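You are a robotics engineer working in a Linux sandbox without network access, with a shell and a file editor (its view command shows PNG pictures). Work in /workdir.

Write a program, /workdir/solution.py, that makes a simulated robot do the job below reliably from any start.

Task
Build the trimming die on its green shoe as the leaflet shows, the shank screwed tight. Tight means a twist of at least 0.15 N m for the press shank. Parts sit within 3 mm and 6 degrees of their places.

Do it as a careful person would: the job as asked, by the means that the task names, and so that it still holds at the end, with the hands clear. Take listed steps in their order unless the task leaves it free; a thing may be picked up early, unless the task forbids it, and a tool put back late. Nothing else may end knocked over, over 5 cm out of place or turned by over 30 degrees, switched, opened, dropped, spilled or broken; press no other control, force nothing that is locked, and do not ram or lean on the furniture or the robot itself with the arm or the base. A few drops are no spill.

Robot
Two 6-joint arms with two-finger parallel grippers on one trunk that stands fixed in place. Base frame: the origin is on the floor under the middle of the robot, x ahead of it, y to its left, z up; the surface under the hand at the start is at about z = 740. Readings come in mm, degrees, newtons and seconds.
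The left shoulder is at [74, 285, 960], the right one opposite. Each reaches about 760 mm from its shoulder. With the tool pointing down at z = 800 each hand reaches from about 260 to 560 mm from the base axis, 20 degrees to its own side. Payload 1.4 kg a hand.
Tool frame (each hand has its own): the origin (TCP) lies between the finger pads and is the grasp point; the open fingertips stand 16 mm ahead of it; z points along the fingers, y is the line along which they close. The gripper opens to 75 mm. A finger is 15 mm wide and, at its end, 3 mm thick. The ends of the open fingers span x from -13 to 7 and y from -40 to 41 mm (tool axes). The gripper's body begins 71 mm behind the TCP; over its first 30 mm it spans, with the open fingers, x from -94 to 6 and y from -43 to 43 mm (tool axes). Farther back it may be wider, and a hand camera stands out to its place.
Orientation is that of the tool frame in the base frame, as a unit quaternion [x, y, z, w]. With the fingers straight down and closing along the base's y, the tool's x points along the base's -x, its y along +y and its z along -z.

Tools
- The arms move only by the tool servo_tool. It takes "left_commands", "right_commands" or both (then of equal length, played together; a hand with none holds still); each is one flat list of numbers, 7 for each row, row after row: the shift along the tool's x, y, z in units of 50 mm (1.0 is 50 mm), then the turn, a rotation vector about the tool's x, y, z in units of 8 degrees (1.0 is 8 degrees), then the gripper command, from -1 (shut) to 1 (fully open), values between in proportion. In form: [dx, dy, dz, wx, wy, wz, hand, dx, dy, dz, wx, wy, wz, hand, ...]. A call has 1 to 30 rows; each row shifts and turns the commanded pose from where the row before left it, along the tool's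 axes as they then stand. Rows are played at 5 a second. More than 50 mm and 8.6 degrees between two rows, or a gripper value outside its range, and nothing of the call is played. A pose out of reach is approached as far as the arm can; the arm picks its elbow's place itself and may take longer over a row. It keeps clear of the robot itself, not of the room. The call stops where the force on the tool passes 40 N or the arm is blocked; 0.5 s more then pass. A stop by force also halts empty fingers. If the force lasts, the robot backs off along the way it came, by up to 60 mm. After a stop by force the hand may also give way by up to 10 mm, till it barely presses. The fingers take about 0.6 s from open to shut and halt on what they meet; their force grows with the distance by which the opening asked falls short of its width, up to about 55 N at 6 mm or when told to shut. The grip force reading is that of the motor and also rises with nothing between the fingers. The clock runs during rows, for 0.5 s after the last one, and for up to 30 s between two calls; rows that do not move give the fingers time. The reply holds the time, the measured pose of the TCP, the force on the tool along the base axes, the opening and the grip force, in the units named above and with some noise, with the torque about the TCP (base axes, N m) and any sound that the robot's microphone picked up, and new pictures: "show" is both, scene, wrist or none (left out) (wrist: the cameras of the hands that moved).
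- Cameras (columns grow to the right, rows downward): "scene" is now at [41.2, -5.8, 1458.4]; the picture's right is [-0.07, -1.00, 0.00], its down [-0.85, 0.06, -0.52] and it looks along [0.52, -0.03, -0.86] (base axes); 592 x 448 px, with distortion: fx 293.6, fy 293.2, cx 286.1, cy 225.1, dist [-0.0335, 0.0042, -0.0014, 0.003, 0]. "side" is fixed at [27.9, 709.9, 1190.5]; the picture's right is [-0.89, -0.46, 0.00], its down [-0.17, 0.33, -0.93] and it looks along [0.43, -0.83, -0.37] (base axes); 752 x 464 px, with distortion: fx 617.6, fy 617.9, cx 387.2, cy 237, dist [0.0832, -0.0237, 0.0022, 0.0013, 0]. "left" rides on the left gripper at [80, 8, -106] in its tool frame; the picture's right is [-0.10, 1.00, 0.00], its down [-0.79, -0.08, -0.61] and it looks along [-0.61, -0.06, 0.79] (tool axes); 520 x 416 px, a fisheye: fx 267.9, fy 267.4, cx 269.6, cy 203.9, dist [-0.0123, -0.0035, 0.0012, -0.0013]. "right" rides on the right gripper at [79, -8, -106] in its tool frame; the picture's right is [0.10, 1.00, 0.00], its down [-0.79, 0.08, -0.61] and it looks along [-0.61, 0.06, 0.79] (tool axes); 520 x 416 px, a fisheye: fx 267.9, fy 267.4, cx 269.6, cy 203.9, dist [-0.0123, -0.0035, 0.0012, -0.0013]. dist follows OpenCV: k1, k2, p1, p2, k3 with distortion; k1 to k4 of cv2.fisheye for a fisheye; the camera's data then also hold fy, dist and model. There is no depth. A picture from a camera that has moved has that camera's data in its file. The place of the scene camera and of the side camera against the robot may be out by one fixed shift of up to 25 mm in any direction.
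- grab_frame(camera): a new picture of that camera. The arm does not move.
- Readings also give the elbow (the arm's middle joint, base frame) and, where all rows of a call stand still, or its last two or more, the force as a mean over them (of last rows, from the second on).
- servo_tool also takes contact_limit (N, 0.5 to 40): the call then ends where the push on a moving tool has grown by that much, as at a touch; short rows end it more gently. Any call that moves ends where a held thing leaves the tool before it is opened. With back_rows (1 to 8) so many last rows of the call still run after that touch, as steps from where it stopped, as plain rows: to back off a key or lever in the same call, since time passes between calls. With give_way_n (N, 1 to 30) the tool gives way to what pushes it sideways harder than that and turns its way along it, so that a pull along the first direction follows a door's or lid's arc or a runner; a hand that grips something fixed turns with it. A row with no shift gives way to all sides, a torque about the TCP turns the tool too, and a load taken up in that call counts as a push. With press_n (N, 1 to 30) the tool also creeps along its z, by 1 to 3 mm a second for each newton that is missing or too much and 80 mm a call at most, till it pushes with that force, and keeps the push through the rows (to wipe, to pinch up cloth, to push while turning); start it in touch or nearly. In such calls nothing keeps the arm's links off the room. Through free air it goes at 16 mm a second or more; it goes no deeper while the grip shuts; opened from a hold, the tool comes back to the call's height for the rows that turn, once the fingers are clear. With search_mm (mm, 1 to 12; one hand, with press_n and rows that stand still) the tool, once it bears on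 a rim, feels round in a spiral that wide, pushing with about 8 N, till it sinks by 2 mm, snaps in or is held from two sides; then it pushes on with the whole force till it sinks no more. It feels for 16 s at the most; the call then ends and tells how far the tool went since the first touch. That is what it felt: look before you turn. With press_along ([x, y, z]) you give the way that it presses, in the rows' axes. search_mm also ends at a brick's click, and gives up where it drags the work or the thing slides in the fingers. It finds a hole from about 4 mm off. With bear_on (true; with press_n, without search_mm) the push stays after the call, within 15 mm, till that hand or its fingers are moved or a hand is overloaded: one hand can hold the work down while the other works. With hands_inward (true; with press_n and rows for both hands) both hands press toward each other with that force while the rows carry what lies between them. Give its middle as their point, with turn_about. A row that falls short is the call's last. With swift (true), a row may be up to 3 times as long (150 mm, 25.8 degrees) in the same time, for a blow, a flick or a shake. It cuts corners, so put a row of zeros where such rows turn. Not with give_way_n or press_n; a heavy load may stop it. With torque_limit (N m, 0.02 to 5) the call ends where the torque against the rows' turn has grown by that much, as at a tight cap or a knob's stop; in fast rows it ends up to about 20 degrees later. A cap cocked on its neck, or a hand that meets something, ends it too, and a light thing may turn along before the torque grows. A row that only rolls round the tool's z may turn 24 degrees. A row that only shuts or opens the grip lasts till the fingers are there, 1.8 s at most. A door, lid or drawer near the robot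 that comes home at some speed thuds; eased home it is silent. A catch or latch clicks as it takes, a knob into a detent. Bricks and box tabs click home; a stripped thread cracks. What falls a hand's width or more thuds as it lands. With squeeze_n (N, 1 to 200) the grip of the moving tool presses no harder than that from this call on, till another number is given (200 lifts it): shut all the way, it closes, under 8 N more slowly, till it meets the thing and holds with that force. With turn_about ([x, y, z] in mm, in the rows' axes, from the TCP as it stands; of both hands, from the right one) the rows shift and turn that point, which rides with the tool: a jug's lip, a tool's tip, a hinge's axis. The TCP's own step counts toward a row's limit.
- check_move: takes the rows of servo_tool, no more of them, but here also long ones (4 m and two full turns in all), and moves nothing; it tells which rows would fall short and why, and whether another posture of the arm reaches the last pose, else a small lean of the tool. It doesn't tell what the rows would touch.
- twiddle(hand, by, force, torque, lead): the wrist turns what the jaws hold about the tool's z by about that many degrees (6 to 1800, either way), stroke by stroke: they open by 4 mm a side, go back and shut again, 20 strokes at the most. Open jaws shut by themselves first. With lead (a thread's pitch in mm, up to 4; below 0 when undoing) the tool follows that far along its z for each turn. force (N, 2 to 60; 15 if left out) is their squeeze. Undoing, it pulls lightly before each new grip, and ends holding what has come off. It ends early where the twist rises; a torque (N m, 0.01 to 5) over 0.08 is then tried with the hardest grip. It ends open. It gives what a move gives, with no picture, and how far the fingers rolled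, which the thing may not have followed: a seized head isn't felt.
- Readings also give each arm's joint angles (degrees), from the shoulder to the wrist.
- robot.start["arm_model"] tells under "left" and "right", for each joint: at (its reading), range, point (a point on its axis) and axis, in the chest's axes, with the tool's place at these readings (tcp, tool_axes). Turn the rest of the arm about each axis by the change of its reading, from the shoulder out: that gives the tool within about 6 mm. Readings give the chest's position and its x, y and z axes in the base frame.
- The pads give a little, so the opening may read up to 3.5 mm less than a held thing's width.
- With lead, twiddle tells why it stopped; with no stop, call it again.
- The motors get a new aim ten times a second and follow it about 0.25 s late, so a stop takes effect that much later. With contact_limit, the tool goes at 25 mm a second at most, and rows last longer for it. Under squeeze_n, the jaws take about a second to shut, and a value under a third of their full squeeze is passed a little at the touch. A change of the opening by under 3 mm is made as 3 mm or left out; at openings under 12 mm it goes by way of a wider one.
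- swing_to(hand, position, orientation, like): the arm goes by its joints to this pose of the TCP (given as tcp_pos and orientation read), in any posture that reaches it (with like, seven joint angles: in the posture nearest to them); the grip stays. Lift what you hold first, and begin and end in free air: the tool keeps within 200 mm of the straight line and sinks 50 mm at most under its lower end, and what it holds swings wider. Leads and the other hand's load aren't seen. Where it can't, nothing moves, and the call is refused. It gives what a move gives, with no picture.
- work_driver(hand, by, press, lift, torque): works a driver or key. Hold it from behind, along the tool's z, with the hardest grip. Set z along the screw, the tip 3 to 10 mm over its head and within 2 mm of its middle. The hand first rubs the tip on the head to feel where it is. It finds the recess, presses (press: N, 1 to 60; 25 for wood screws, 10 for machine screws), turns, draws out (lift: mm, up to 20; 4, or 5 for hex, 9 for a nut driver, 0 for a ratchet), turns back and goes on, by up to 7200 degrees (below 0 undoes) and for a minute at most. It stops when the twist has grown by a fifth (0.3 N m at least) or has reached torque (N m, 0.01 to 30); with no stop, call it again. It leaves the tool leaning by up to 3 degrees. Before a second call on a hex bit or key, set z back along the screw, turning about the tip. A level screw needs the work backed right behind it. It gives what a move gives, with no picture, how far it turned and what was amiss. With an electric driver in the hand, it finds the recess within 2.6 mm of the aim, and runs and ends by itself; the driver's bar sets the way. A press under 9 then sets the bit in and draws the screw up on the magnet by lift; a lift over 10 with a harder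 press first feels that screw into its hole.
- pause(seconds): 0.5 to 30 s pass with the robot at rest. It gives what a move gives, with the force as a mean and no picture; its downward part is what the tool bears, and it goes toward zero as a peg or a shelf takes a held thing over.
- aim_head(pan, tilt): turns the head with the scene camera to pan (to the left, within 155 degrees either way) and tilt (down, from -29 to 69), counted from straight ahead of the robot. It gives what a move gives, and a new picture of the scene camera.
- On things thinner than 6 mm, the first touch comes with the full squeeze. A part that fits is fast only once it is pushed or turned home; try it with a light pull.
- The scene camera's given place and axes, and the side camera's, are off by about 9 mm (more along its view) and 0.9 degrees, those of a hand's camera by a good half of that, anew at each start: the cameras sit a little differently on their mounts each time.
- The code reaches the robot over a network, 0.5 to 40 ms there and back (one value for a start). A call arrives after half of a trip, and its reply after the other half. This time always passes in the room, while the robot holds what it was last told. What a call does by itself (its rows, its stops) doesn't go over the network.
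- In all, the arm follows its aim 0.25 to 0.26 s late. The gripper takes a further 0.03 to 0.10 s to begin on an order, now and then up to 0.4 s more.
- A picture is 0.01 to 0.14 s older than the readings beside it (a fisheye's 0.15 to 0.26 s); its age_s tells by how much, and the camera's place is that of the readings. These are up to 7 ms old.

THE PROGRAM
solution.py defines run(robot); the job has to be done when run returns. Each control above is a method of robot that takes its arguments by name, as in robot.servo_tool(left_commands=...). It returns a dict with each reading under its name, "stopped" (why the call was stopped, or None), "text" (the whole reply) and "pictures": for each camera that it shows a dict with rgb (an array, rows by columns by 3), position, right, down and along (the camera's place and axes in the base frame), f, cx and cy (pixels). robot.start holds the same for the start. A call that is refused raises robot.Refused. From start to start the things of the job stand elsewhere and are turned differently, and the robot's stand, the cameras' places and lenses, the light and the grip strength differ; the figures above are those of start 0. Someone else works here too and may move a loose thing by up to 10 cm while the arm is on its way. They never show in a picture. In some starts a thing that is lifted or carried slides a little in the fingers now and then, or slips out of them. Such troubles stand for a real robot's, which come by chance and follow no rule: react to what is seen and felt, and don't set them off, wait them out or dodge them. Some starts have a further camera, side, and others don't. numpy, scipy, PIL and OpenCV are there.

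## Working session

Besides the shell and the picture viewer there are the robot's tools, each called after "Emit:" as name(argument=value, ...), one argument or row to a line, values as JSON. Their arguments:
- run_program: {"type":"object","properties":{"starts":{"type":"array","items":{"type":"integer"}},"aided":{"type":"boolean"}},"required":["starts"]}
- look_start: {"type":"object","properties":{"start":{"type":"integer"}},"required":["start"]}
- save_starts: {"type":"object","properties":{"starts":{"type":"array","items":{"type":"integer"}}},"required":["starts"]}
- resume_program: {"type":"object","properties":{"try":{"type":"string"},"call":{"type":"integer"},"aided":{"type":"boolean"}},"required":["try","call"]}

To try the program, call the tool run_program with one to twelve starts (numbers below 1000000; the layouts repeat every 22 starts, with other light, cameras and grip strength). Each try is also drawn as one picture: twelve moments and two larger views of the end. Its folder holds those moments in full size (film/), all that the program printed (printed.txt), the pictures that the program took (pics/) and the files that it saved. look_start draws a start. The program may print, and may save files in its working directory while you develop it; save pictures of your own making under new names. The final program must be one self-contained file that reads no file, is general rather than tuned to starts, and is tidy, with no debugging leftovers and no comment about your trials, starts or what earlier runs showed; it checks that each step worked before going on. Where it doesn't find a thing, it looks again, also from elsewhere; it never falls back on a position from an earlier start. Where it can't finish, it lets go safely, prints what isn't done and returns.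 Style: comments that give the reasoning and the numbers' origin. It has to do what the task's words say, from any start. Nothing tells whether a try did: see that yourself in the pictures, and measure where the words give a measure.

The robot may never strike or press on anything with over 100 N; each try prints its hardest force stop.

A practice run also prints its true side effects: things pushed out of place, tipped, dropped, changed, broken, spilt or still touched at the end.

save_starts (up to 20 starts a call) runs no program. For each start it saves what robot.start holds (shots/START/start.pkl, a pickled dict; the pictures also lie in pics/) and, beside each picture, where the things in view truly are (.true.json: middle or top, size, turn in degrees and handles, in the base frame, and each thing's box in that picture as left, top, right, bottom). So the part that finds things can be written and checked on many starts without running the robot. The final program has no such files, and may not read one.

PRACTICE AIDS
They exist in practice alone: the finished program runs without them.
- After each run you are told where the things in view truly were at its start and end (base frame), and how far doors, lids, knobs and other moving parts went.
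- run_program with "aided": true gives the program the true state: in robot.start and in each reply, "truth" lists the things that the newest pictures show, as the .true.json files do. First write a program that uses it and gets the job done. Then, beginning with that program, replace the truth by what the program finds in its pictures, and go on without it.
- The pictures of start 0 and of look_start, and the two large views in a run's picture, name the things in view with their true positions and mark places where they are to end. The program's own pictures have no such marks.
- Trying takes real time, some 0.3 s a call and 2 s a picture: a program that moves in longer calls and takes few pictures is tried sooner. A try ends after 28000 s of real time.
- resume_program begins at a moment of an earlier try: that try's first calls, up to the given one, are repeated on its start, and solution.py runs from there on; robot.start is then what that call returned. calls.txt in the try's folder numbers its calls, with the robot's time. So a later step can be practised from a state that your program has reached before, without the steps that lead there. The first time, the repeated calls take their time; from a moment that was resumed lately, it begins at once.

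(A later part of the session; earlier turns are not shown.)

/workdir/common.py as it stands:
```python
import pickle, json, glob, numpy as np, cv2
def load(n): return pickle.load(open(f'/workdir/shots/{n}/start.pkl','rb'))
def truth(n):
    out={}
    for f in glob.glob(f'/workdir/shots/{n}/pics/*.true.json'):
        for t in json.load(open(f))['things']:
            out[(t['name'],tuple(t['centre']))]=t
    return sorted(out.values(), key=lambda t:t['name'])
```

Emit:
run_program(
  starts=[0],
  aided=true,
)

```text
start 0: the program ran to its end; ended at 2 s after 5 calls; force stops 0; side effects: none; picture: runs/004_start0/film.png
truly, at the start (base frame, mm): die shoe middle [521.0, -49.0, 768.0], turned 103.0 degrees; dowel pin middle [428.0, -220.0, 774.0], turned 47.0 degrees; dowel pin middle [395.0, -249.0, 774.0], turned 66.0 degrees; dowel pin middle [412.0, -405.0, 774.0], turned -108.0 degrees; dowel pin middle [664.0, -276.0, 762.0], turned -28.0 degrees; die block middle [328.0, 163.0, 755.0], turned 101.0 degrees; guide pillar middle [596.0, -235.0, 819.0], turned -90.0 degrees; stop collar middle [356.0, -216.0, 764.0], turned 90.0 degrees; die spring middle [472.0, -395.0, 766.0], turned 113.0 degrees; guide bush middle [356.0, -335.0, 761.0], turned 171.0 degrees; die block middle [400.0, 170.0, 761.0], turned -90.0 degrees; guide pillar middle [596.0, -335.0, 819.0], turned -90.0 degrees; stop collar middle [339.0, -273.0, 752.0], turned 60.0 degrees; die spring middle [656.0, -353.0, 754.0], turned -126.0 degrees; guide bush middle [340.0, -143.0, 749.0], turned -45.0 degrees; stripper plate middle [485.0, 240.0, 764.0], turned -90.0 degrees
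truly, at the end (base frame, mm): die shoe middle [521.0, -49.0, 768.0], turned 103.0 degrees; dowel pin middle [428.0, -220.0, 774.0], turned 47.0 degrees; dowel pin middle [395.0, -249.0, 774.0], turned 66.0 degrees; dowel pin middle [412.0, -405.0, 774.0], turned -108.0 degrees; dowel pin middle [664.0, -276.0, 762.0], turned -28.0 degrees; die block middle [328.0, 163.0, 755.0], turned 101.0 degrees; guide pillar middle [596.0, -235.0, 819.0], turned -90.0 degrees; stop collar middle [356.0, -216.0, 764.0], turned 90.0 degrees; die spring middle [472.0, -395.0, 766.0], turned 113.0 degrees; guide bush middle [356.0, -335.0, 761.0], turned 171.0 degrees; die block middle [400.0, 170.0, 761.0], turned -90.0 degrees; guide pillar middle [596.0, -335.0, 819.0], turned -90.0 degrees; stop collar middle [339.0, -273.0, 752.0], turned 60.0 degrees; die spring middle [656.0, -353.0, 754.0], turned -126.0 degrees; guide bush middle [340.0, -143.0, 749.0], turned -45.0 degrees; stripper plate middle [485.0, 240.0, 764.0], turned -90.0 degrees
 10.3, 0.0, 82.3, 87.6, 89.9, -4.0], 'right_elbow': [127.0, -305.0, 1220.0], 'chest position': [-0.2, 0.0, 959.8], 'chest axes': [[1.0, 0.0, 0.0], [0.0, 1.0, 0.0], [0.0, 0.0, 1.0]], 'head pan, tilt': [-3.8, 58.9], 'truth': [{'name': 'die shoe', 'centre': [521.0, -49.0, 768.0], 'size': [210.0, 110.0, 32.0], 'yaw': 103.0, 'tilt': 0, 'foot_top_z': [752.0, 784.0]}, {'name': 'dowel pin', 'centre': [428.0, -220.0, 774.0], 'size': [12.0, 12.0, 44.0], 'yaw': 47.0, 'tilt': 0, 'foot_top_z': [752.0, 796.0]}, {'name': 'dowel pin', 'centre': [395.0, -249.0, 774.0], 'size': [12.0, 12.0, 44.0], 'yaw': 66.0, 'tilt': 0, 'foot_top_z': [752.0, 796.0]}, {'name': 'dowel pin', 'centre': [412.0, -405.0, 774.0], 'size': [12.0, 12.0, 44.0], 'yaw': -108.0, 'tilt':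 0, 'foot_top_z': [752.0, 796.0]}, {'name': 'dowel pin', 'centre': [664.0, -276.0, 762.0], 'size': [12.0, 12.0, 44.0], 'yaw': -28.0, 'tilt': 0, 'foot_top_z': [740.0, 784.0]}, {'name': 'die block', 'centre': [328.0, 163.0, 755.0], 'size': [104.0, 39.0, 18.0], 'yaw': 101.0, 'tilt': 13, 'foot_top_z': [740.0, 770.0]}, {'name': 'guide pillar', 'centre': [596.0, -235.0, 819.0], 'size': [16.0, 16.0, 122.0], 'yaw': -90.0, 'tilt': 0, 'foot_top_z': [758.0, 880.0]}, {'name': 'stop collar', 'centre': [356.0, -216.0, 764.0], 'size': [26.0, 26.0, 24.0], 'yaw': 90.0, 'tilt': 0, 'foot_top_z': [752.0, 776.0]}, {'name': 'die spring', 'centre': [472.0, -395.0, 766.0], 'size': [27.0, 27.0, 28.0], 'yaw': 113.0, 'tilt': 0, 'foot_top_z': [752.0, 780.0]}, {'name': 'guide bush', 'centre': [356.0, -335.0, 761.0], 'size': [29.0, 29.0, 18.0], 'yaw': 171.0, 'tilt': 0, 'foot_top_z': [752.0, 770.0]}, {'name': 'die block', 'centre': [400.0, 170.0, 761.0], 'size': [104.0, 39.0, 18.0], 'yaw': -90.0, 'tilt': 0, 'foot_top_z': [752.0, 770.0]}, {'name': 'guide pillar', 'centre': [596.0, -335.0, 819.0], 'size': [16.0, 16.0, 122.0], 'yaw': -90.0, 'tilt': 0, 'foot_top_z': [758.0, 880.0]}, {'name': 'stop collar', 'centre': [339.0, -273.0, 752.0], 'size': [26.0, 26.0, 24.0], 'yaw': 60.0, 'tilt': 0, 'foot_top_z': [740.0, 764.0]}, {'name': 'die spring', 'centre': [656.0, -353.0, 754.0], 'size': [27.0, 27.0, 28.0], 'yaw': -126.0, 'tilt': 0, 'foot_top_z': [740.0, 768.0]}, {'name': 'guide bush', 'centre': [340.0, -143.0, 749.0], 'size': [29.0, 29.0, 18.0], 'yaw': -45.0, 'tilt': 0, 'foot_top_z': [740.0, 758.0]}, {'name': 'stripper plate', 'centre': [485.0, 240.0, 764.0], 'size': [192.0, 46.0, 8.0], 'yaw': -90.0, 'tilt': 0, 'foot_top_z': [760.0, 768.0]}], 'pictures': {}}
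```

```bash
cd /workdir; cut -c1-500 runs/004_start0/printed.txt; ls runs/004_start0 runs/004_start0/pics runs/004_start0/film; cat runs/004_start0/calls.txt
```

```text
/workdir/runs/004_start0 3.13.15 (main, Aug  5 2026, 12:25:43) [GCC 15.3.0] 2
['Refused', '_answer', '_n', 'start']
dict_keys(['stopped', 'text', 'clock', 'left_tcp_pos', 'left_orientation', 'left_ft_force', 'left_torque', 'left_finger_gap', 'left_finger_force', 'left_joint angles', 'left_elbow', 'right_tcp_pos', 'right_orientation', 'right_ft_force', 'right_torque', 'right_finger_gap', 'right_finger_force', 'right_joint angles', 'right_elbow', 'chest position', 'chest axes', 'head pan, tilt', 'truth', 'pictures', 'arm_model'])
0.9384384155273438 clock: 1.3
left_tcp_pos: [276.6, 189.7, 1035.4]
left_orientation: [0.001, 1.0, 0.003, 0.009]
left_ft_force: [0.6, -1.4, 0.1]
left_torque: [0.02, -0.1, 0.05]
left_finger_gap: 74.9
left_finger_force: 0.1
left_joint angles: [23.4, 2.8, 0.0, 88.9, 87.5, 90.7, 23.3]
left_elbow: [90.0, 287.0, 1223.9]
left hand out of reach, approached as far as the arm can: row 4 (row 4: joint 4 at its end (1 is at the shoulder); short by 12.0 mm and 0.0 degrees)
right_tcp_pos: [329.3, -322.2, 1028.6]
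right_orientation: [0.001, 1.0, 0.001, -0.001]
right_ft_force: [0.4, 1.2, 0.5]
right_torque: [-0.02, 0.02, -0.05]
right_finger_gap: 74.9
right_finger_force: 0.2
right_joint angles: [-4.1, 10.3, 0.0, 82.3, 87.6, 89.9, -4.0]
right_elbow: [127.0, -305.0, 1220.0]
right hand out of reach, approached as far as the arm can: row 4 (row 4: joint 4 at its end (1 is at the shoulder); short by 18.0 mm and 0.0 degrees)
left joints allow a turn about the tool's z of: [130.0, -80.0]
right joints allow a turn about the tool's z of: [130.0, -120.0]
chest position: [-0.2, 0.0, 959.8]
chest axes: [[1.0, 0.0, 0.0], [0.0, 1.0, 0.0], [0.0, 0.0, 1.0]]
head pan, tilt: [-3.8, 58.9] dict_keys(['stopped', 'text', 'clock', 'left_tcp_pos', 'left_orientation', 'left_ft_force', 'left_torque', 'left_finger_gap', 'left_finger_force', 'left_joint angles', 'left_elbow', 'left hand out of reach, approached as far as the arm can', 'right_tcp_pos', 'right_orientation', 'right_ft_force', 'right_torque', 'right_finger_gap', 'right_finger_force', 'right_joint angles', 'right_elbow', 'right hand out of reach, approached as far as the arm can', "left joints allo
0.556614875793457 taken dict_keys(['stopped', 'text', 'taken', 'truth', 'pictures'])
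['die shoe', 'dowel pin', 'dowel pin', 'dowel pin', 'dowel pin', 'die block', 'guide pillar', 'stop collar', 'die spring', 'guide bush', 'die block', 'guide pillar', 'stop collar', 'die spring', 'guide bush', 'stripper plate']
0.6079072952270508 taken
0.08382558822631836 {'stopped': None, 'text': 'right hand would fall short: row 1 (row 1: joint 4 at its end (1 is at the shoulder); short by 289.0 mm and 0.0 degrees; no clear posture reaches the last pose from here)', 'right hand would fall short': 'row 1 (row 1: joint 4 at its end (1 is at the shoulder); short by 289.0 mm and 0.0 degrees; no clear posture reaches the last pose from here)', 'truth': [{'name': 'die shoe', 'centre': [521.0, -49.0, 768.0], 'size': [210.0, 110.0, 32.0], 'yaw': 103
0.6217429637908936 {'stopped': None, 'text': 'clock: 2.4\nleft_tcp_pos: [276.6, 189.8, 1035.4]\nleft_orientation: [0.001, 1.0, 0.003, 0.009]\nleft_ft_force: [1.8, -1.1, 0.8]\nleft_mean force: [1.61, -1.15, 0.77]\nleft_torque: [0.01, -0.03, 0.05]\nleft_finger_gap: 74.9\nleft_finger_force: 0.1\nleft_joint angles: [23.4, 2.8, 0.0, 88.9, 87.5, 90.7, 23.3]\nleft_elbow: [90.0, 287.0, 1223.9]\nright_tcp_pos: [329.3, -322.1, 1028.6]\nright_orientation: [0.001, 1.0, 0.001, -0.001]\nright_ft_force: [-0.7,
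runs/004_start0:
calls.txt
film
film.png
pics
printed.txt
solution.py

runs/004_start0/film:
00_0s.png
01_0s.png
02_0s.png
03_1s.png
04_1s.png
05_1s.png
06_1s.png
07_1s.png
08_1s.png
09_2s.png
10_2s.png
11_2s.png

runs/004_start0/pics:
000_left.json
000_left.png
000_right.json
000_right.png
000_scene.json
000_scene.png
000_side.json
000_side.png
002_scene.json
002_scene.png
003_right.json
003_right.png
1 1.3 s servo_tool
2 1.3 s grab_frame
3 1.4 s grab_frame
4 1.4 s check_move
5 2.4 s pause
```

View /workdir/runs/004_start0/film.png

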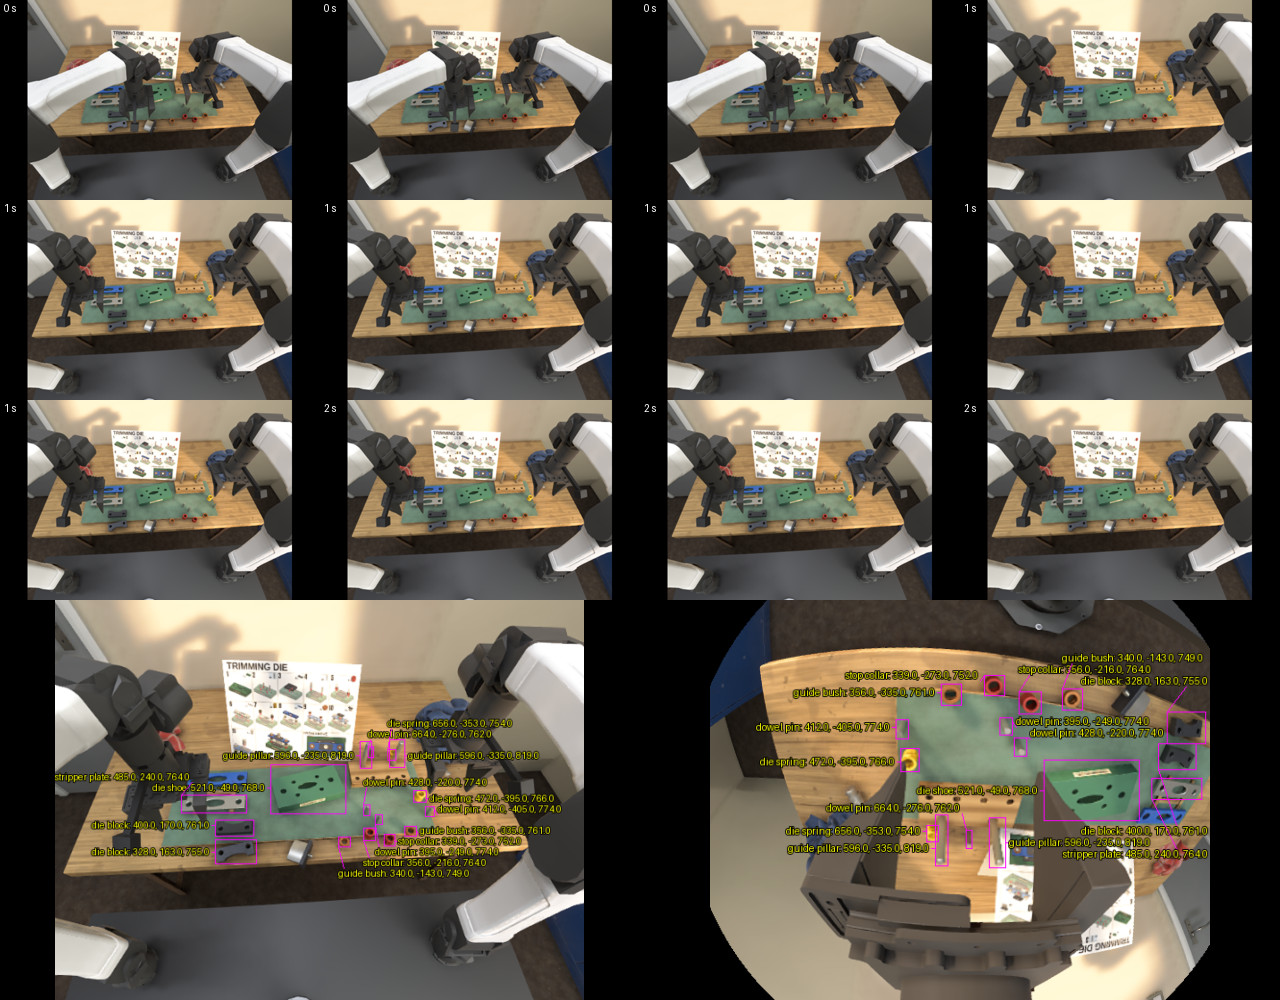

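```bash
cd /workdir; cat > tmp/k0.py <<'E'
import sys; sys.path.insert(0,'/workdir')
from common import *
from scipy.spatial.transform import Rotation as R
np.set_printoptions(precision=2,suppress=True,linewidth=200)
def fk(m,q):
    T=np.eye(4); out=[]
    for i in (0,1,3,4,5,6):
        a=np.array(m['axis'][i]);p=np.array(m['point'][i])
        out.append((T[:3,:3]@p+T[:3,3],T[:3,:3]@a))
        Rm=R.from_rotvec(a/np.linalg.norm(a)*np.radians(q[i]-m['at'][i])).as_matrix()
        A=np.eye(4);A[:3,:3]=Rm;A[:3,3]=p-Rm@p
        T=T@A
    E=np.eye(4);E[:3,:3]=np.array(m['tool_axes']).T;E[:3,3]=m['tcp']
    return T@E,out
for n in (0,1,2,7):
  s=load(n)
  for h in ('left','right'):
    m=s['arm_model'][h]
    T,o=fk(m,[0,0,0,90,90,90,0]); print(n,h,T[:3].ravel(), '|', ' '.join(str(p) for p,a in o))
    if n==0: print([a for p,a in o])
    T,o=fk(m,s[h+'_joint angles']); print('   ',T[:3,3]+s['chest position']-s[h+'_tcp_pos'])
    c=s['pictures'][h]; Rt=R.from_quat(s[h+'_orientation']).as_matrix()
    print('   cam',Rt.T@(c['position']-s[h+'_tcp_pos']),Rt.T@c['right'],Rt.T@c['along'],c['f'],c['cx'],c['cy'],c['dist'])
E
python3 tmp/k0.py
```

```text
0 left [ -1.    -0.     0.   281.02  -0.     1.     0.   299.94  -0.    -0.    -1.    83.7 ] | [ 60.  300.  -40.9] [ 79.96 300.     0.  ] [ 80.02 299.97 264.04] [325.02 300.   324.03] [364.52 300.01 250.03] [324.97 299.96 214.72]
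[array([ 0.,  0., -1.]), array([-0.,  1.,  0.]), array([-0.,  1., -0.]), array([-0.,  1., -0.]), array([ 1., -0., -0.]), array([-0., -0.,  1.])]
    [ 0.21  0.01 -0.47]
   cam [  79.09    7.02 -106.  ] [-0.1  1.   0. ] [-0.61 -0.06  0.79] 267.9 269.6 203.9 [-0.01 -0.    0.   -0.  ]
0 right [  -1.      0.     -0.    280.97    0.      1.      0.   -299.98    0.      0.     -1.     83.68] | [  60.  -300.   -40.9] [  79.96 -299.95    0.  ] [  80.02 -300.02  264.02] [ 324.98 -300.    324.05] [ 364.51 -300.01  250.02] [ 324.98 -300.01  214.75]
[array([0., 0., 1.]), array([-0.,  1.,  0.]), array([-0.,  1., -0.]), array([-0.,  1., -0.]), array([-1., -0., -0.]), array([-0.,  0., -1.])]
    [ 0.04  0.25 -0.11]
   cam [  79.81   -7.65 -106.41] [0.1 1.  0. ] [-0.61  0.06  0.79] 267.9 269.6 203.9 [-0.01 -0.    0.   -0.  ]
1 left [ -1.     0.    -0.   281.02   0.     1.     0.   300.01  -0.     0.    -1.    83.67] | [ 60.  300.  -40.9] [ 80.02 299.98   0.  ] [ 80.05 299.98 264.01] [325.   299.98 323.99] [364.51 299.93 250.01] [324.99 300.   214.69]
    [ 0.58 -0.19 -0.25]
   cam [  78.96    7.14 -105.86] [-0.1  1.  -0. ] [-0.61 -0.06  0.79] 267.9 269.6 203.9 [-0.01 -0.    0.   -0.  ]
1 right [  -1.      0.     -0.    280.98    0.      1.      0.   -300.02   -0.      0.     -1.     83.7 ] | [  60.  -300.   -40.9] [  79.97 -300.01    0.  ] [  80.06 -299.97  263.98] [ 325.   -300.    324.03] [ 364.51 -300.02  249.99] [ 325.02 -299.97  214.72]
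    [ 0.42 -0.27 -0.  ]
   cam [  79.72   -7.26 -106.5 ] [ 0.1  1.  -0. ] [-0.61  0.06  0.79] 267.9 269.6 203.9 [-0.01 -0.    0.   -0.  ]
2 left [ -1.     0.    -0.   280.97   0.     1.     0.   300.05   0.    -0.    -1.    83.66] | [ 60.  300.  -40.9] [ 80.02 299.93   0.  ] [ 80.01 299.96 264.  ] [325.05 299.96 323.98] [364.53 300.01 249.95] [325.01 299.99 214.68]
    [0.33 0.14 0.23]
   cam [  79.07    7.55 -105.88] [-0.1  1.  -0. ] [-0.61 -0.06  0.79] 267.9 269.6 203.9 [-0.01 -0.    0.   -0.  ]
2 right [  -1.      0.      0.    281.01    0.      1.      0.   -299.97   -0.      0.     -1.     83.74] | [  60.  -300.   -40.9] [  80.03 -299.98   -0.  ] [  79.96 -299.96  264.03] [ 324.94 -299.97  324.05] [ 364.45 -300.01  250.03] [ 325.   -300.    214.75]
    [-0.19  0.01  0.1 ]
   cam [  79.96   -7.48 -106.19] [0.1  0.99 0.  ] [-0.61  0.06  0.79] 267.9 269.6 203.9 [-0.01 -0.    0.   -0.  ]
7 left [ -1.     0.     0.   281.03   0.     1.     0.   300.02  -0.     0.    -1.    83.76] | [ 60.  300.  -40.9] [ 79.96 299.99   0.  ] [ 79.94 299.95 264.02] [324.95 300.   324.06] [364.48 300.   250.02] [324.97 299.94 214.75]
    [ 0.21  0.3  -0.28]
   cam [  78.79    7.47 -105.81] [-0.1  1.   0. ] [-0.61 -0.06  0.79] 267.9 269.6 203.9 [-0.01 -0.    0.   -0.  ]
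7 right [  -1.     -0.      0.    281.     -0.      1.      0.   -299.99   -0.      0.     -1.     83.71] | [  60.  -300.   -40.9] [  80.02 -300.01    0.  ] [  79.92 -300.    264.02] [ 324.99 -299.94  324.  ] [ 364.47 -299.98  250.01] [ 324.94 -300.    214.7 ]
    [ 0.11 -0.02  0.14]
   cam [  79.76   -7.3  -106.17] [0.1 1.  0. ] [-0.61  0.06  0.79] 267.9 269.6 203.9 [-0.01 -0.    0.   -0.  ]
```

```bash
cd /workdir; mkdir -p lib; cat > lib/kin.py <<'E'
import numpy as np, cv2, math
from scipy.spatial.transform import Rotation as Rot
def unit(v):
    v=np.asarray(v,float); return v/np.linalg.norm(v)
def rot(v):
    return cv2.Rodrigues(np.asarray(v,float).reshape(3,1))[0]
def rotvec(R):
    return Rot.from_matrix(R).as_rotvec()
def rx(d): return rot([math.radians(d),0,0])
def ry(d): return rot([0,math.radians(d),0])
def rz(d): return rot([0,0,math.radians(d)])
def pose(R=None,p=(0,0,0)):
    T=np.eye(4)
    if R is not None: T[:3,:3]=R
    T[:3,3]=p; return T
def inv(T):
    return pose(T[:3,:3].T,-T[:3,:3].T@T[:3,3])
def apply(T,P):
    return np.asarray(P,float)@T[:3,:3].T+T[:3,3]
DOWN=np.diag([-1.,1.,-1.])
SIDE={'left':1,'right':-1}
LIM=np.array([[-148,173],[-88,118],[2,175],[-88,88],[2,178],[-118,118]],float)
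def frames(hand,q):
    s=SIDE[hand]
    T1=pose(rz(-s*q[0]),(60,300*s,960))
    T2=T1@pose(ry(q[1]),(20,0,0))
    T3=T2@pose(ry(q[2]-90),(0,0,264))
    T4=T3@pose(ry(q[3]-90),(245,0,60))
    T5=T4@pose(rx(s*(q[4]-90)),(0,0,-74))
    T6=T5@pose(rz(s*q[5]))
    return T1,T2,T3,T4,T5,T6,T6@pose(DOWN,(-44,0,-166.3))
def fk(hand,q): return frames(hand,q)[-1]
def ik(hand,T):
    s=SIDE[hand]
    W=apply(T,(-44,0,-166.3))-(60,300*s,960)
    a=math.atan2(W[1],W[0]); R=rz(-math.degrees(a))@T[:3,:3]@DOWN
    # R = Ry(phi) Rx(b) Rz(c)
    b=math.asin(np.clip(-R[1,2],-1,1)); phi=math.atan2(R[0,2],R[2,2]); c=math.atan2(R[1,0],R[1,1])
    r=math.hypot(W[0],W[1])-20+74*math.sin(phi); z=W[2]+74*math.cos(phi)
    d=math.hypot(r,z); L1,L2=264,math.hypot(245,60)
    if d>L1+L2-1e-6 or d<30: return None
    q2=math.atan2(r,z)-math.acos(np.clip((L1*L1+d*d-L2*L2)/(2*L1*d),-1,1))
    q3=math.pi-math.acos((L1*L1+L2*L2-d*d)/(2*L1*L2))+math.atan2(60,245)
    q2,q3,phi=map(math.degrees,(q2,q3,phi))
    return np.array([-s*math.degrees(a),q2,q3,phi-q2-q3+180,90+s*math.degrees(b),s*math.degrees(c)])
def margin(q):
    return -99 if q is None else float(min((q-LIM[:,0]).min(),(LIM[:,1]-q).min()))
def q6(r,hand):
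    j=r[hand+'_joint angles']; return np.array(j[:2]+j[3:],float)
def read_pose(r,hand):
    return pose(Rot.from_quat(r[hand+'_orientation']).as_matrix(),r[hand+'_tcp_pos'])
E
cat > tmp/k1.py <<'E'
import sys; sys.path[:0]=['/workdir','/workdir/lib']
from common import *; from kin import *
np.set_printoptions(precision=2,suppress=True,linewidth=200)
for n in range(3):
  s=load(n)
  for h in SIDE:
    q=q6(s,h); T=read_pose(s,h); print(q, ik(h,T), fk(h,q)[:3,3]-T[:3,3])
rng=np.random.default_rng(0)
for h in SIDE:
  for i in range(3):
    q=np.array([0,30,80,50,90,0])+rng.uniform(-35,35,6); print(q-ik(h,fk(h,q)))
# reach map: min outward tilt at radius r, z
for z in (760,800,850,900,950):
  row=[]
  for r in range(160,740,40):
    ok=[t for t in range(-60,91,2) if margin(ik('right',pose(ry(-t)@DOWN,(60+r,-300,z))))>2 and ik('right',pose(ry(-t)@DOWN,(60+r,-300,z)))[2]>35]
    row.append('%d:%s'%(r,(min(ok),max(ok)) if ok else None))
  print(z,' '.join(row))
E
python3 tmp/k1.py
```

```text
[47.4 23.6 75.7 80.3 90.5 47.1] [47.42 23.56 75.71 80.34 90.42 47.07] [ 0.4   0.04 -0.24]
[14.7 11.2 92.4 76.3 89.5 14.6] [14.67 11.21 92.42 76.36 89.53 14.67] [0.26 0.23 0.11]
[43.5 15.7 86.6 77.3 89.4 43.2] [43.53 15.57 86.72 77.24 89.34 43.18] [ 0.45 -0.   -0.21]
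[ 9.5  4.4 94.2 81.  89.4  9.3] [ 9.58  4.41 94.2  81.07 89.47  9.24] [ 0.34 -0.05 -0.  ]
[29.4 12.8 90.6 76.6 89.6 29.2] [29.41 12.83 90.63 76.67 89.53 29.18] [ 0.46 -0.01  0.18]
[-35.1   4.8 100.3  74.4  90.4 -34.9] [-35.07   4.88 100.21  74.48  90.4  -34.85] [-0.1  -0.1  -0.05]
[-0. -0.  0. -0.  0.  0.]
[-0.  0.  0. -0.  0. -0.]
[-0.  0. -0. -0.  0. -0.]
[ 0. -0.  0. -0.  0. -0.]
[ 0.  0.  0. -0.  0.  0.]
[-0. -0.  0. -0.  0.  0.]
760 160:(-60, 22) 200:(-60, 32) 240:(-52, 40) 280:(-44, 54) 320:(-36, 60) 360:(-28, 64) 400:(-20, 68) 440:(-10, 72) 480:(0, 76) 520:(10, 80) 560:(20, 86) 600:(28, 90) 640:(38, 90) 680:(50, 90) 720:(64, 90)
800 160:(-60, 28) 200:(-56, 36) 240:(-48, 44) 280:(-40, 52) 320:(-32, 64) 360:(-24, 68) 400:(-18, 72) 440:(-8, 76) 480:(2, 78) 520:(12, 84) 560:(20, 88) 600:(30, 90) 640:(40, 90) 680:(50, 90) 720:(64, 90)
850 160:(-58, 42) 200:(-48, 46) 240:(-40, 50) 280:(-34, 58) 320:(-26, 68) 360:(-20, 74) 400:(-12, 78) 440:(-6, 80) 480:(4, 84) 520:(14, 88) 560:(24, 90) 600:(32, 90) 640:(42, 90) 680:(52, 90) 720:(64, 90)
900 160:(-44, 54) 200:(-38, 60) 240:(-32, 62) 280:(-26, 66) 320:(-20, 74) 360:(-14, 82) 400:(-8, 84) 440:(0, 86) 480:(8, 90) 520:(18, 90) 560:(26, 90) 600:(36, 90) 640:(44, 90) 680:(54, 90) 720:(66, 90)
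950 160:(-26, 60) 200:(-22, 68) 240:(-20, 74) 280:(-14, 76) 320:(-10, 82) 360:(-6, 90) 400:(0, 90) 440:(6, 90) 480:(14, 90) 520:(22, 90) 560:(32, 90) 600:(40, 90) 640:(48, 90) 680:(58, 90) 720:(70, 90)
```

```bash
cd /workdir; cat > lib/dev.py <<'E'
import sys, pickle, time
from kin import *
np.set_printoptions(precision=2,suppress=True,linewidth=200)
class Dev:
    def __init__(s,robot):
        s.robot=robot; s.r=robot.start; s.log=[]; s.n=0
        s.cmd={h:read_pose(s.r,h) for h in SIDE}; s.grip={h:1. for h in SIDE}
    def call(s,name,**k):
        r=getattr(s.robot,name)(**k); s.n+=1
        if 'clock' in r: s.r=r
        s.log.append(dict(n=s.n,name=name,k=k,r={a:b for a,b in r.items() if a not in('truth',)},q={h:q6(s.r,h) for h in SIDE},T={h:read_pose(s.r,h) for h in SIDE},cmd=dict(s.cmd)))
        return r
    def rows(s,A,B,step=40,turn=7,g=1,n=1):
        D=inv(A)@B; w=rotvec(D[:3,:3]); n=max(n,int(np.ceil(max(np.linalg.norm(D[:3,3])/step,np.degrees(np.linalg.norm(w))/turn))))
        out=[]; P=np.eye(4)
        for i in range(1,n+1):
            Q=pose(rot(w*i/n),D[:3,3]*i/n); d=inv(P)@Q; P=Q
            out.append([*(d[:3,3]/50),*(np.degrees(rotvec(d[:3,:3]))/8),g])
        return out
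    def go(s,h,T,step=40,turn=7,hold=0,n=1,frm=None,**k):
        rows=s.rows(s.cmd[h] if frm is None else frm,T,step,turn,s.grip[h],n)+[[0,0,0,0,0,0,s.grip[h]]]*hold
        s.cmd[h]=T
        for i in range(0,len(rows),30):
            r=s.call('servo_tool',**{h+'_commands':[float(x) for row in rows[i:i+30] for x in row]},**k)
        return r
    def err(s,h):
        T=read_pose(s.r,h); C=s.cmd[h]
        return 'dp %s dr %s F %s M %s'%(T[:3,3]-C[:3,3],np.degrees(rotvec(T[:3,:3]@C[:3,:3].T)),s.r[h+'_ft_force'],s.r[h+'_torque'])
    def snap(s,c): return s.call('grab_frame',camera=c)['pictures'][c]
    def save(s): pickle.dump(s.log,open('log.pkl','wb'))
E
cat > solution.py <<'E'
import sys; sys.path.insert(0,'/workdir/lib')
from dev import *
def run(robot):
    d=Dev(robot); h='right'
    d.go('left',pose(rz(30)@DOWN,(300,440,960)))
    for i in range(3):
        d.go(h,d.cmd[h]); print('zero',d.err(h))
    B=pose(DOWN,(430,-60,900))
    d.go(h,B); print('far',d.err(h), d.r['clock'])
    for i in range(3):
        d.go(h,d.cmd[h]); print('zero',d.err(h),d.r['right_tcp_pos'])
    for ax in range(3):
        for st in (0.5,0.5,0.5,1,1,2,-0.5,-0.5,-1,-1,-2,-2):
            v=np.zeros(3); v[ax]=st
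            d.go(h,pose(None,v)@d.cmd[h]); print(ax,st,d.r['right_tcp_pos'],d.err(h))
    for ax in range(3):
        for st in (0.5,0.5,1,1,-0.5,-0.5,-1,-1):
            v=np.zeros(3); v[ax]=st
            d.go(h,d.cmd[h]@pose(rot(np.radians(v)))); print('r',ax,st,d.r['right_tcp_pos'],d.err(h))
    for p,R in [((430,0,860),np.eye(3)),((440,30,830),np.eye(3)),((450,-30,830),rz(30)),((420,0,830),ry(-20)),((430,-250,920),np.eye(3)),((330,-150,860),np.eye(3)),((300,-300,860),np.eye(3))]:
        d.go(h,pose(R@DOWN,p),hold=2); print(p,d.err(h)); d.snap(h)
    print(d.r['text'])
    d.save()
E
```

```text
(no output)
```

Emit:
run_program(
  starts=[13],
)

```text
start 13: the program ran to its end; ended at 64 s after 82 calls; force stops 0; side effects: none; picture: runs/005_start13/film.png
truly, at the start (base frame, mm): die shoe middle [480.0, 30.0, 768.0], turned -90.0 degrees; dowel pin middle [386.0, -122.0, 774.0], turned 107.0 degrees; dowel pin middle [277.0, -265.0, 762.0], turned -36.0 degrees; dowel pin middle [272.0, -343.0, 762.0], turned 178.0 degrees; dowel pin middle [394.0, 11.0, 774.0], turned 74.0 degrees; die block middle [316.0, 392.0, 761.0], turned -95.0 degrees; guide pillar middle [546.0, -185.0, 819.0], turned -90.0 degrees; stop collar middle [273.0, -308.0, 752.0], turned 78.0 degrees; die spring middle [352.0, -71.0, 766.0], turned -12.0 degrees; guide bush middle [310.0, 0.0, 761.0], turned -16.0 degrees; die block middle [310.0, 229.0, 761.0], turned -29.0 degrees; guide pillar middle [546.0, -285.0, 819.0], turned -90.0 degrees; stop collar middle [443.0, -274.0, 764.0], turned -144.0 degrees; die spring middle [337.0, -391.0, 754.0], turned 35.0 degrees; guide bush middle [430.0, -345.0, 761.0], turned -105.0 degrees; stripper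 plate middle [435.0, 290.0, 764.0], turned -90.0 degrees
truly, at the end (base frame, mm): die shoe middle [480.0, 30.0, 768.0], turned -90.0 degrees; dowel pin middle [386.0, -122.0, 774.0], turned 107.0 degrees; dowel pin middle [277.0, -265.0, 762.0], turned -36.0 degrees; dowel pin middle [272.0, -343.0, 762.0], turned 178.0 degrees; dowel pin middle [394.0, 11.0, 774.0], turned 74.0 degrees; die block middle [316.0, 392.0, 761.0], turned -95.0 degrees; guide pillar middle [546.0, -185.0, 819.0], turned -90.0 degrees; stop collar middle [273.0, -308.0, 752.0], turned 78.0 degrees; die spring middle [352.0, -71.0, 766.0], turned -12.0 degrees; guide bush middle [310.0, 0.0, 761.0], turned -16.0 degrees; die block middle [310.0, 229.0, 761.0], turned -29.0 degrees; guide pillar middle [546.0, -285.0, 819.0], turned -90.0 degrees; stop collar middle [443.0, -274.0, 764.0], turned -144.0 degrees; die spring middle [337.0, -391.0, 754.0], turned 35.0 degrees; guide bush middle [430.0, -345.0, 761.0], turned -105.0 degrees; stripper plate middle [435.0, 290.0, 764.0], turned -90.0 degrees
 0.03]
r 2 0.5 [427.6, -62.2, 893.0] dp [-0.9 -0.7 -5.5] dr [-0.22  1.03  0.39] F [4.8, 2.5, 0.9] M [-0.02, 0.05, 0.05]
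r 2 0.5 [427.5, -61.7, 892.7] dp [-1.  -0.2 -5.8] dr [-0.33  1.03  0.2 ] F [2.8, 1.1, -0.4] M [-0.02, 0.02, 0.03]
r 2 1 [427.2, -61.1, 892.5] dp [-1.3  0.4 -6. ] dr [-0.33  0.92  0.28] F [8.2, 3.6, 0.6] M [0.04, 0.06, 0.06]
r 2 1 [427.5, -61.4, 892.5] dp [-1.   0.1 -6. ] dr [-0.21  0.92  0.59] F [7.5, 3.9, 1.9] M [-0.02, 0.01, 0.03]
r 2 -0.5 [427.4, -61.4, 892.1] dp [-1.1  0.1 -6.4] dr [-0.21  0.92  0.09] F [4.9, 2.5, 0.7] M [0.0, 0.03, 0.02]
r 2 -0.5 [427.8, -61.4, 892.1] dp [-0.7  0.1 -6.4] dr [-0.22  0.81 -0.29] F [4.8, 2.3, 0.3] M [-0.01, 0.02, 0.0]
r 2 -1 [427.2, -62.8, 892.1] dp [-1.3 -1.3 -6.4] dr [-0.33  1.03 -0.72] F [-4.5, -2.1, -1.8] M [-0.02, -0.06, -0.01]
r 2 -1 [426.7, -62.3, 892.6] dp [-1.8 -0.8 -5.9] dr [-0.46  0.92 -0.34] F [4.5, 2.5, 0.0] M [0.03, 0.01, -0.02]
(430, 0, 860) dp [ 1.  -0.7  5.1] dr [ 0.34 -0.46  0.23] F [-4.1, -3.0, 0.8] M [0.0, -0.04, 0.02]
(440, 30, 830) dp [ -4.8 -21.1  22.2] dr [ 0.34 -0.46  0.  ] F [-3.9, -3.3, 1.5] M [0.02, -0.06, 0.07]
(450, -30, 830) dp [ -9.3 -16.9  10.3] dr [-0.4   0.6  -0.09] F [1.3, 1.7, -1.8] M [0.0, -0.01, -0.01]
(420, 0, 830) dp [ -7.1 -19.9  12.1] dr [-0.04  0.89  0.23] F [4.8, 4.7, -0.4] M [0.04, 0.03, -0.01]
(430, -250, 920) dp [ -8.7 -19.5  19.6] dr [-0.23 -0.8  -0.34] F [-3.3, 0.6, -0.9] M [-0.03, -0.01, 0.0]
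(330, -150, 860) dp [ -6.4 -20.   16. ] dr [-0.34  0.34  0.34] F [3.7, 0.2, -0.2] M [-0.03, 0.03, 0.05]
(300, -300, 860) dp [ -6.6 -20.1  17. ] dr [-0.34  0.23 -0.34] F [2.1, -0.5, 0.0] M [-0.05, 0.01, -0.01]
clock: 63.8
left_tcp_pos: [297.5, 439.4, 960.8]
left_orientation: [-0.261, 0.965, 0.002, 0.0]
left_ft_force: [-2.6, -1.4, 0.1]
left_mean force: [-2.31, -1.61, -1.01]
left_torque: [-0.02, 0.07, 0.02]
left_finger_gap: 75.0
left_finger_force: 0.0
left_joint angles: [-30.3, 10.3, 0.0, 97.7, 71.9, 90.2, -0.1]
left_elbow: [118.0, 334.3, 1220.1]
right_tcp_pos: [293.4, -320.1, 877.0]
right_orientation: [0.003, 1.0, -0.003, -0.002]
right_ft_force: [2.1, -0.5, 0.0]
right_mean force: [3.19, -0.33, 0.19]
right_torque: [-0.05, 0.01, -0.01]
right_finger_gap: 75.0
right_finger_force: 0.0
right_joint angles: [-4.0, 6.4, 0.0, 122.0, 51.7, 90.4, -3.7]
right_elbow: [108.9, -303.1, 1222.1]
right joints allow a turn about the tool's z of: [130.0, -120.0]
chest position: [-0.2, -0.1, 960.1]
chest axes: [[1.0, 0.0, 0.0], [0.0, 1.0, 0.0], [0.0, 0.0, 1.0]]
head pan, tilt: [3.4, 62.0]
```

```bash
cd /workdir; head -66 runs/005_start13/printed.txt; grep -v "^left\|^right" runs/005_start13/printed.txt | tail -3;  python3 -c "
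import pickle,cv2,glob,numpy as np
L=pickle.load(open('runs/005_start13/log.pkl','rb'))
for l in L[-14:]:
    print(l['n'],l['name'],l['r']['stopped'],[ (k,v) for k,v in l['r'].items() if 'reach' in k])
fs=sorted(glob.glob('runs/005_start13/pics/0[1-9]*_right.png')); ims=[cv2.imread(f) for f in fs]; ims+= [ims[0]*0]*(9-len(ims))
cv2.imwrite('tmp/a.png',np.vstack([np.hstack(ims[i:i+3]) for i in (0,3,6)]))
"
```

```text
zero dp [0. 0. 0.] dr [0. 0. 0.] F [-0.3, 0.0, -0.1] M [-0.01, -0.01, 0.01]
zero dp [0. 0. 0.] dr [0. 0. 0.] F [-0.7, -0.5, 0.4] M [0.01, 0.0, 0.01]
zero dp [0. 0. 0.] dr [0. 0. 0.] F [-0.6, 0.0, -0.5] M [-0.01, -0.02, -0.02]
far dp [-2.  -2.3  4.1] dr [0.46 0.23 0.11] F [-6.6, -4.4, -1.4] M [0.05, -0.04, 0.07] 5.8
zero dp [-1.6 -2.2  3.7] dr [0.46 0.23 0.11] F [-4.7, -2.8, -1.7] M [0.01, 0.03, 0.0] [428.4, -62.2, 903.7]
zero dp [-1.6 -2.2  3.7] dr [0.46 0.23 0.11] F [-4.7, -3.0, -1.2] M [0.05, 0.02, 0.01] [428.4, -62.2, 903.7]
zero dp [-1.6 -2.2  3.7] dr [0.46 0.23 0.11] F [-4.6, -2.4, -0.6] M [0.01, 0.0, 0.08] [428.4, -62.2, 903.7]
0 0.5 [430.0, -61.3, 902.8] dp [-0.5 -1.3  2.8] dr [0.57 0.11 0.11] F [-4.0, -3.4, -1.4] M [0.04, -0.02, 0.02]
0 0.5 [430.9, -61.0, 903.1] dp [-0.1 -1.   3.1] dr [ 0.46 -0.11  0.11] F [1.5, 0.4, 0.7] M [0.06, 0.04, 0.03]
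0 0.5 [431.4, -60.7, 903.1] dp [-0.1 -0.7  3.1] dr [0.57 0.   0.11] F [-5.0, -3.6, -0.9] M [0.07, 0.01, 0.05]
0 1 [431.4, -60.7, 903.1] dp [-1.1 -0.7  3.1] dr [ 0.57 -0.11  0.11] F [-4.1, -3.3, -1.8] M [0.0, -0.03, 0.03]
0 1 [433.4, -59.7, 903.5] dp [-0.1  0.3  3.5] dr [ 0.57 -0.23  0.11] F [-4.6, -2.5, -1.1] M [0.04, 0.01, 0.05]
0 2 [435.5, -59.8, 902.9] dp [0.  0.2 2.9] dr [ 0.57 -0.23  0.  ] F [0.2, -0.1, -0.3] M [0.03, 0.04, -0.02]
0 -0.5 [435.2, -59.3, 902.8] dp [0.2 0.7 2.8] dr [ 0.57 -0.23  0.  ] F [-2.9, -3.3, -1.4] M [0.08, 0.03, -0.01]
0 -0.5 [435.2, -59.3, 902.8] dp [0.7 0.7 2.8] dr [ 0.57 -0.23  0.  ] F [-2.9, -2.4, -0.6] M [0.04, 0.01, 0.01]
0 -1 [434.5, -59.0, 902.5] dp [1.  1.  2.5] dr [ 0.57 -0.11  0.11] F [3.4, 0.8, 1.7] M [0.02, 0.05, -0.01]
0 -1 [433.1, -59.6, 901.1] dp [0.6 0.4 1.1] dr [0.46 0.23 0.11] F [3.3, 1.0, 1.2] M [0.05, 0.03, 0.01]
0 -2 [430.3, -61.0, 897.0] dp [-0.2 -1.  -3. ] dr [0.11 0.8  0.11] F [5.0, 2.6, 0.9] M [0.0, 0.04, 0.02]
0 -2 [428.7, -61.1, 894.4] dp [ 0.2 -1.1 -5.6] dr [-0.11  1.15  0.11] F [1.6, 0.4, -0.6] M [0.01, 0.03, 0.03]
1 0.5 [428.7, -61.0, 894.5] dp [ 0.2 -1.5 -5.5] dr [-0.11  1.03  0.11] F [5.1, 2.0, -0.2] M [0.02, -0.01, 0.02]
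1 0.5 [428.7, -61.0, 894.5] dp [ 0.2 -2.  -5.5] dr [-0.11  1.03  0.11] F [3.9, 2.7, 1.3] M [0.01, 0.03, 0.04]
1 0.5 [427.7, -59.8, 894.5] dp [-0.8 -1.3 -5.5] dr [-0.11  1.15  0.23] F [2.6, 1.1, -1.0] M [0.0, 0.02, 0.04]
1 1 [427.7, -59.7, 894.5] dp [-0.8 -2.2 -5.5] dr [-0.11  1.15  0.11] F [2.1, 1.4, -0.3] M [0.04, 0.0, 0.02]
1 1 [427.3, -58.7, 894.5] dp [-1.2 -2.2 -5.5] dr [-0.11  1.15  0.23] F [0.3, -0.3, -0.2] M [0.04, 0.01, 0.05]
1 2 [427.7, -56.2, 896.8] dp [-0.8 -1.7 -3.2] dr [0.11 0.69 0.23] F [-2.0, -1.3, -1.5] M [0.07, 0.01, 0.0]
1 -0.5 [427.8, -56.2, 896.9] dp [-0.7 -1.2 -3.1] dr [0.11 0.69 0.23] F [-0.6, -1.7, -0.3] M [0.02, 0.0, 0.02]
1 -0.5 [427.8, -56.2, 896.8] dp [-0.7 -0.7 -3.2] dr [0.11 0.69 0.23] F [-0.3, -0.2, -1.5] M [0.04, 0.01, 0.0]
1 -1 [427.8, -56.5, 896.9] dp [-0.7  0.  -3.1] dr [0.11 0.69 0.11] F [-0.4, -0.7, -0.4] M [0.05, -0.01, 0.04]
1 -1 [428.4, -56.9, 896.8] dp [-0.1  0.6 -3.2] dr [0.11 0.69 0.11] F [1.0, 0.3, 0.2] M [0.0, 0.0, 0.02]
1 -2 [428.2, -58.6, 895.7] dp [-0.3  0.9 -4.3] dr [ 0.    0.92 -0.11] F [-0.7, -0.2, -0.8] M [0.02, 0.01, -0.05]
1 -2 [427.2, -59.0, 894.7] dp [-1.3  2.5 -5.3] dr [-0.11  1.03 -0.11] F [4.9, 2.1, 0.0] M [0.04, 0.02, -0.03]
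2 0.5 [427.2, -59.0, 894.7] dp [-1.3  2.5 -5.8] dr [-0.11  1.03 -0.11] F [4.0, 2.2, 1.0] M [0.01, 0.02, -0.02]
2 0.5 [427.2, -59.0, 894.7] dp [-1.3  2.5 -6.3] dr [-0.11  1.03 -0.11] F [5.0, 2.7, 0.4] M [0.04, 0.07, 0.02]
2 0.5 [427.1, -59.1, 895.8] dp [-1.4  2.4 -5.7] dr [ 0.    1.03 -0.11] F [3.4, 3.2, 0.2] M [0.0, 0.04, -0.04]
2 1 [427.1, -59.3, 895.9] dp [-1.4  2.2 -6.6] dr [-0.11  1.03 -0.11] F [2.0, 1.9, 0.0] M [0.04, 0.01, -0.02]
2 1 [426.8, -59.4, 896.0] dp [-1.7  2.1 -7.5] dr [-0.11  1.15 -0.11] F [0.5, 0.8, -1.0] M [0.02, 0.02, -0.03]
2 2 [425.8, -60.1, 896.3] dp [-2.7  1.4 -9.2] dr [-0.23  1.38 -0.11] F [-0.5, -0.3, -1.9] M [0.02, -0.03, -0.01]
2 -0.5 [425.8, -59.9, 896.2] dp [-2.7  1.6 -8.8] dr [-0.23  1.26 -0.11] F [0.1, 0.8, -0.5] M [0.04, -0.03, -0.02]
2 -0.5 [425.8, -59.9, 896.2] dp [-2.7  1.6 -8.3] dr [-0.23  1.26 -0.11] F [1.2, 0.4, -0.4] M [0.06, 0.01, -0.03]
2 -1 [425.9, -60.0, 896.2] dp [-2.6  1.5 -7.3] dr [-0.23  1.26 -0.11] F [2.4, 2.2, -0.1] M [0.04, 0.0, -0.01]
2 -1 [426.0, -60.0, 896.1] dp [-2.5  1.5 -6.4] dr [-0.23  1.26 -0.11] F [3.3, 1.9, -0.4] M [-0.01, 0.06, -0.03]
2 -2 [426.2, -59.4, 894.9] dp [-2.3  2.1 -5.6] dr [-0.11  1.03 -0.11] F [7.7, 4.4, 1.2] M [0.01, 0.06, -0.01]
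2 -2 [426.3, -59.9, 893.0] dp [-2.2  1.6 -5.5] dr [-0.11  1.15 -0.11] F [4.7, 3.2, 0.6] M [0.04, 0.04, 0.02]
r 0 0.5 [425.9, -61.1, 892.8] dp [-2.6  0.4 -5.7] dr [-0.19  1.15 -0.  ] F [0.0, 0.2, -1.3] M [0.06, 0.0, 0.0]
r 0 0.5 [425.3, -61.7, 892.6] dp [-3.2 -0.2 -5.9] dr [-0.26  1.03  0.11] F [-4.3, -2.4, -2.0] M [0.09, -0.04, 0.02]
r 0 1 [427.3, -61.6, 897.9] dp [-1.2 -0.1 -0.6] dr [0.51 0.46 0.22] F [-8.0, -6.0, -2.7] M [0.06, 0.0, -0.01]
r 0 1 [428.0, -62.7, 900.9] dp [-0.5 -1.2  2.4] dr [0.71 0.35 0.22] F [-3.4, -3.1, -1.3] M [0.03, -0.01, 0.07]
r 0 -0.5 [428.4, -62.4, 900.6] dp [-0.1 -0.9  2.1] dr [0.21 0.23 0.11] F [-6.4, -4.2, -1.5] M [0.06, -0.01, 0.0]
r 0 -0.5 [429.2, -62.7, 901.0] dp [ 0.7 -1.2  2.5] dr [ 0.05  0.11 -0.  ] F [4.4, 2.7, 1.5] M [-0.08, 0.03, -0.03]
r 0 -1 [429.0, -62.2, 896.6] dp [ 0.5 -0.7 -1.9] dr [-0.6   0.23 -0.12] F [3.4, 1.1, 0.6] M [-0.04, 0.0, -0.02]
r 0 -1 [427.6, -61.8, 891.6] dp [-0.9 -0.3 -6.9] dr [-1.15  0.46 -0.23] F [4.8, 3.2, 0.6] M [-0.08, 0.01, -0.03]
r 1 0.5 [425.8, -62.3, 892.4] dp [-2.7 -0.8 -6.1] dr [-1.03  0.76 -0.34] F [-3.6, -1.9, -2.3] M [-0.01, -0.08, -0.02]
r 1 0.5 [426.0, -62.3, 892.5] dp [-2.5 -0.8 -6. ] dr [-0.92  0.15 -0.22] F [-2.4, -0.6, -2.0] M [0.0, 0.0, -0.04]
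r 1 1 [428.2, -60.8, 901.6] dp [-0.3  0.7  3.1] dr [-0.24 -0.97 -0.34] F [-3.8, -1.4, -0.7] M [-0.02, -0.03, -0.05]
r 1 1 [428.2, -61.3, 901.2] dp [-0.3  0.2  2.7] dr [-0.35 -0.48 -0.11] F [-5.8, -4.5, -1.4] M [-0.04, -0.07, -0.04]
r 1 -0.5 [428.5, -61.2, 897.5] dp [ 0.   0.3 -1. ] dr [-0.23 -0.09 -0.11] F [2.8, 2.1, 0.6] M [-0.07, 0.04, -0.03]
r 1 -0.5 [427.9, -61.6, 893.8] dp [-0.6 -0.1 -4.7] dr [-0.35  0.52 -0.11] F [-0.4, -0.3, -0.7] M [0.0, 0.0, -0.02]
r 1 -1 [428.0, -62.2, 892.4] dp [-0.5 -0.7 -6.1] dr [-0.34  0.83  0.  ] F [1.4, 0.9, -0.3] M [0.05, 0.04, 0.0]
r 1 -1 [427.9, -61.6, 892.9] dp [-0.6 -0.1 -5.6] dr [-0.34  1.26  0.11] F [5.4, 3.3, 1.1] M [0.04, 0.02, 0.03]
r 2 0.5 [427.6, -62.2, 893.0] dp [-0.9 -0.7 -5.5] dr [-0.22  1.03  0.39] F [4.8, 2.5, 0.9] M [-0.02, 0.05, 0.05]
r 2 0.5 [427.5, -61.7, 892.7] dp [-1.  -0.2 -5.8] dr [-0.33  1.03  0.2 ] F [2.8, 1.1, -0.4] M [-0.02, 0.02, 0.03]
r 2 1 [427.2, -61.1, 892.5] dp [-1.3  0.4 -6. ] dr [-0.33  0.92  0.28] F [8.2, 3.6, 0.6] M [0.04, 0.06, 0.06]
r 2 1 [427.5, -61.4, 892.5] dp [-1.   0.1 -6. ] dr [-0.21  0.92  0.59] F [7.5, 3.9, 1.9] M [-0.02, 0.01, 0.03]
r 2 -0.5 [427.4, -61.4, 892.1] dp [-1.1  0.1 -6.4] dr [-0.21  0.92  0.09] F [4.9, 2.5, 0.7] M [0.0, 0.03, 0.02]
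r 2 -0.5 [427.8, -61.4, 892.1] dp [-0.7  0.1 -6.4] dr [-0.22  0.81 -0.29] F [4.8, 2.3, 0.3] M [-0.01, 0.02, 0.0]
r 2 -1 [427.2, -62.8, 892.1] dp [-1.3 -1.3 -6.4] dr [-0.33  1.03 -0.72] F [-4.5, -2.1, -1.8] M [-0.02, -0.06, -0.01]
chest position: [-0.2, -0.1, 960.1]
chest axes: [[1.0, 0.0, 0.0], [0.0, 1.0, 0.0], [0.0, 0.0, 1.0]]
head pan, tilt: [3.4, 62.0]
69 servo_tool None []
70 grab_frame None []
71 servo_tool None [('right hand out of reach, approached as far as the arm can', 'row 1 (row 1: joint 4 at its end (1 is at the shoulder); short by 5.0 mm and 0.0 degrees)')]
72 grab_frame None []
73 servo_tool None []
74 grab_frame None []
75 servo_tool None []
76 grab_frame None []
77 servo_tool None []
78 grab_frame None []
79 servo_tool None []
80 grab_frame None []
81 servo_tool None []
82 grab_frame None []
```

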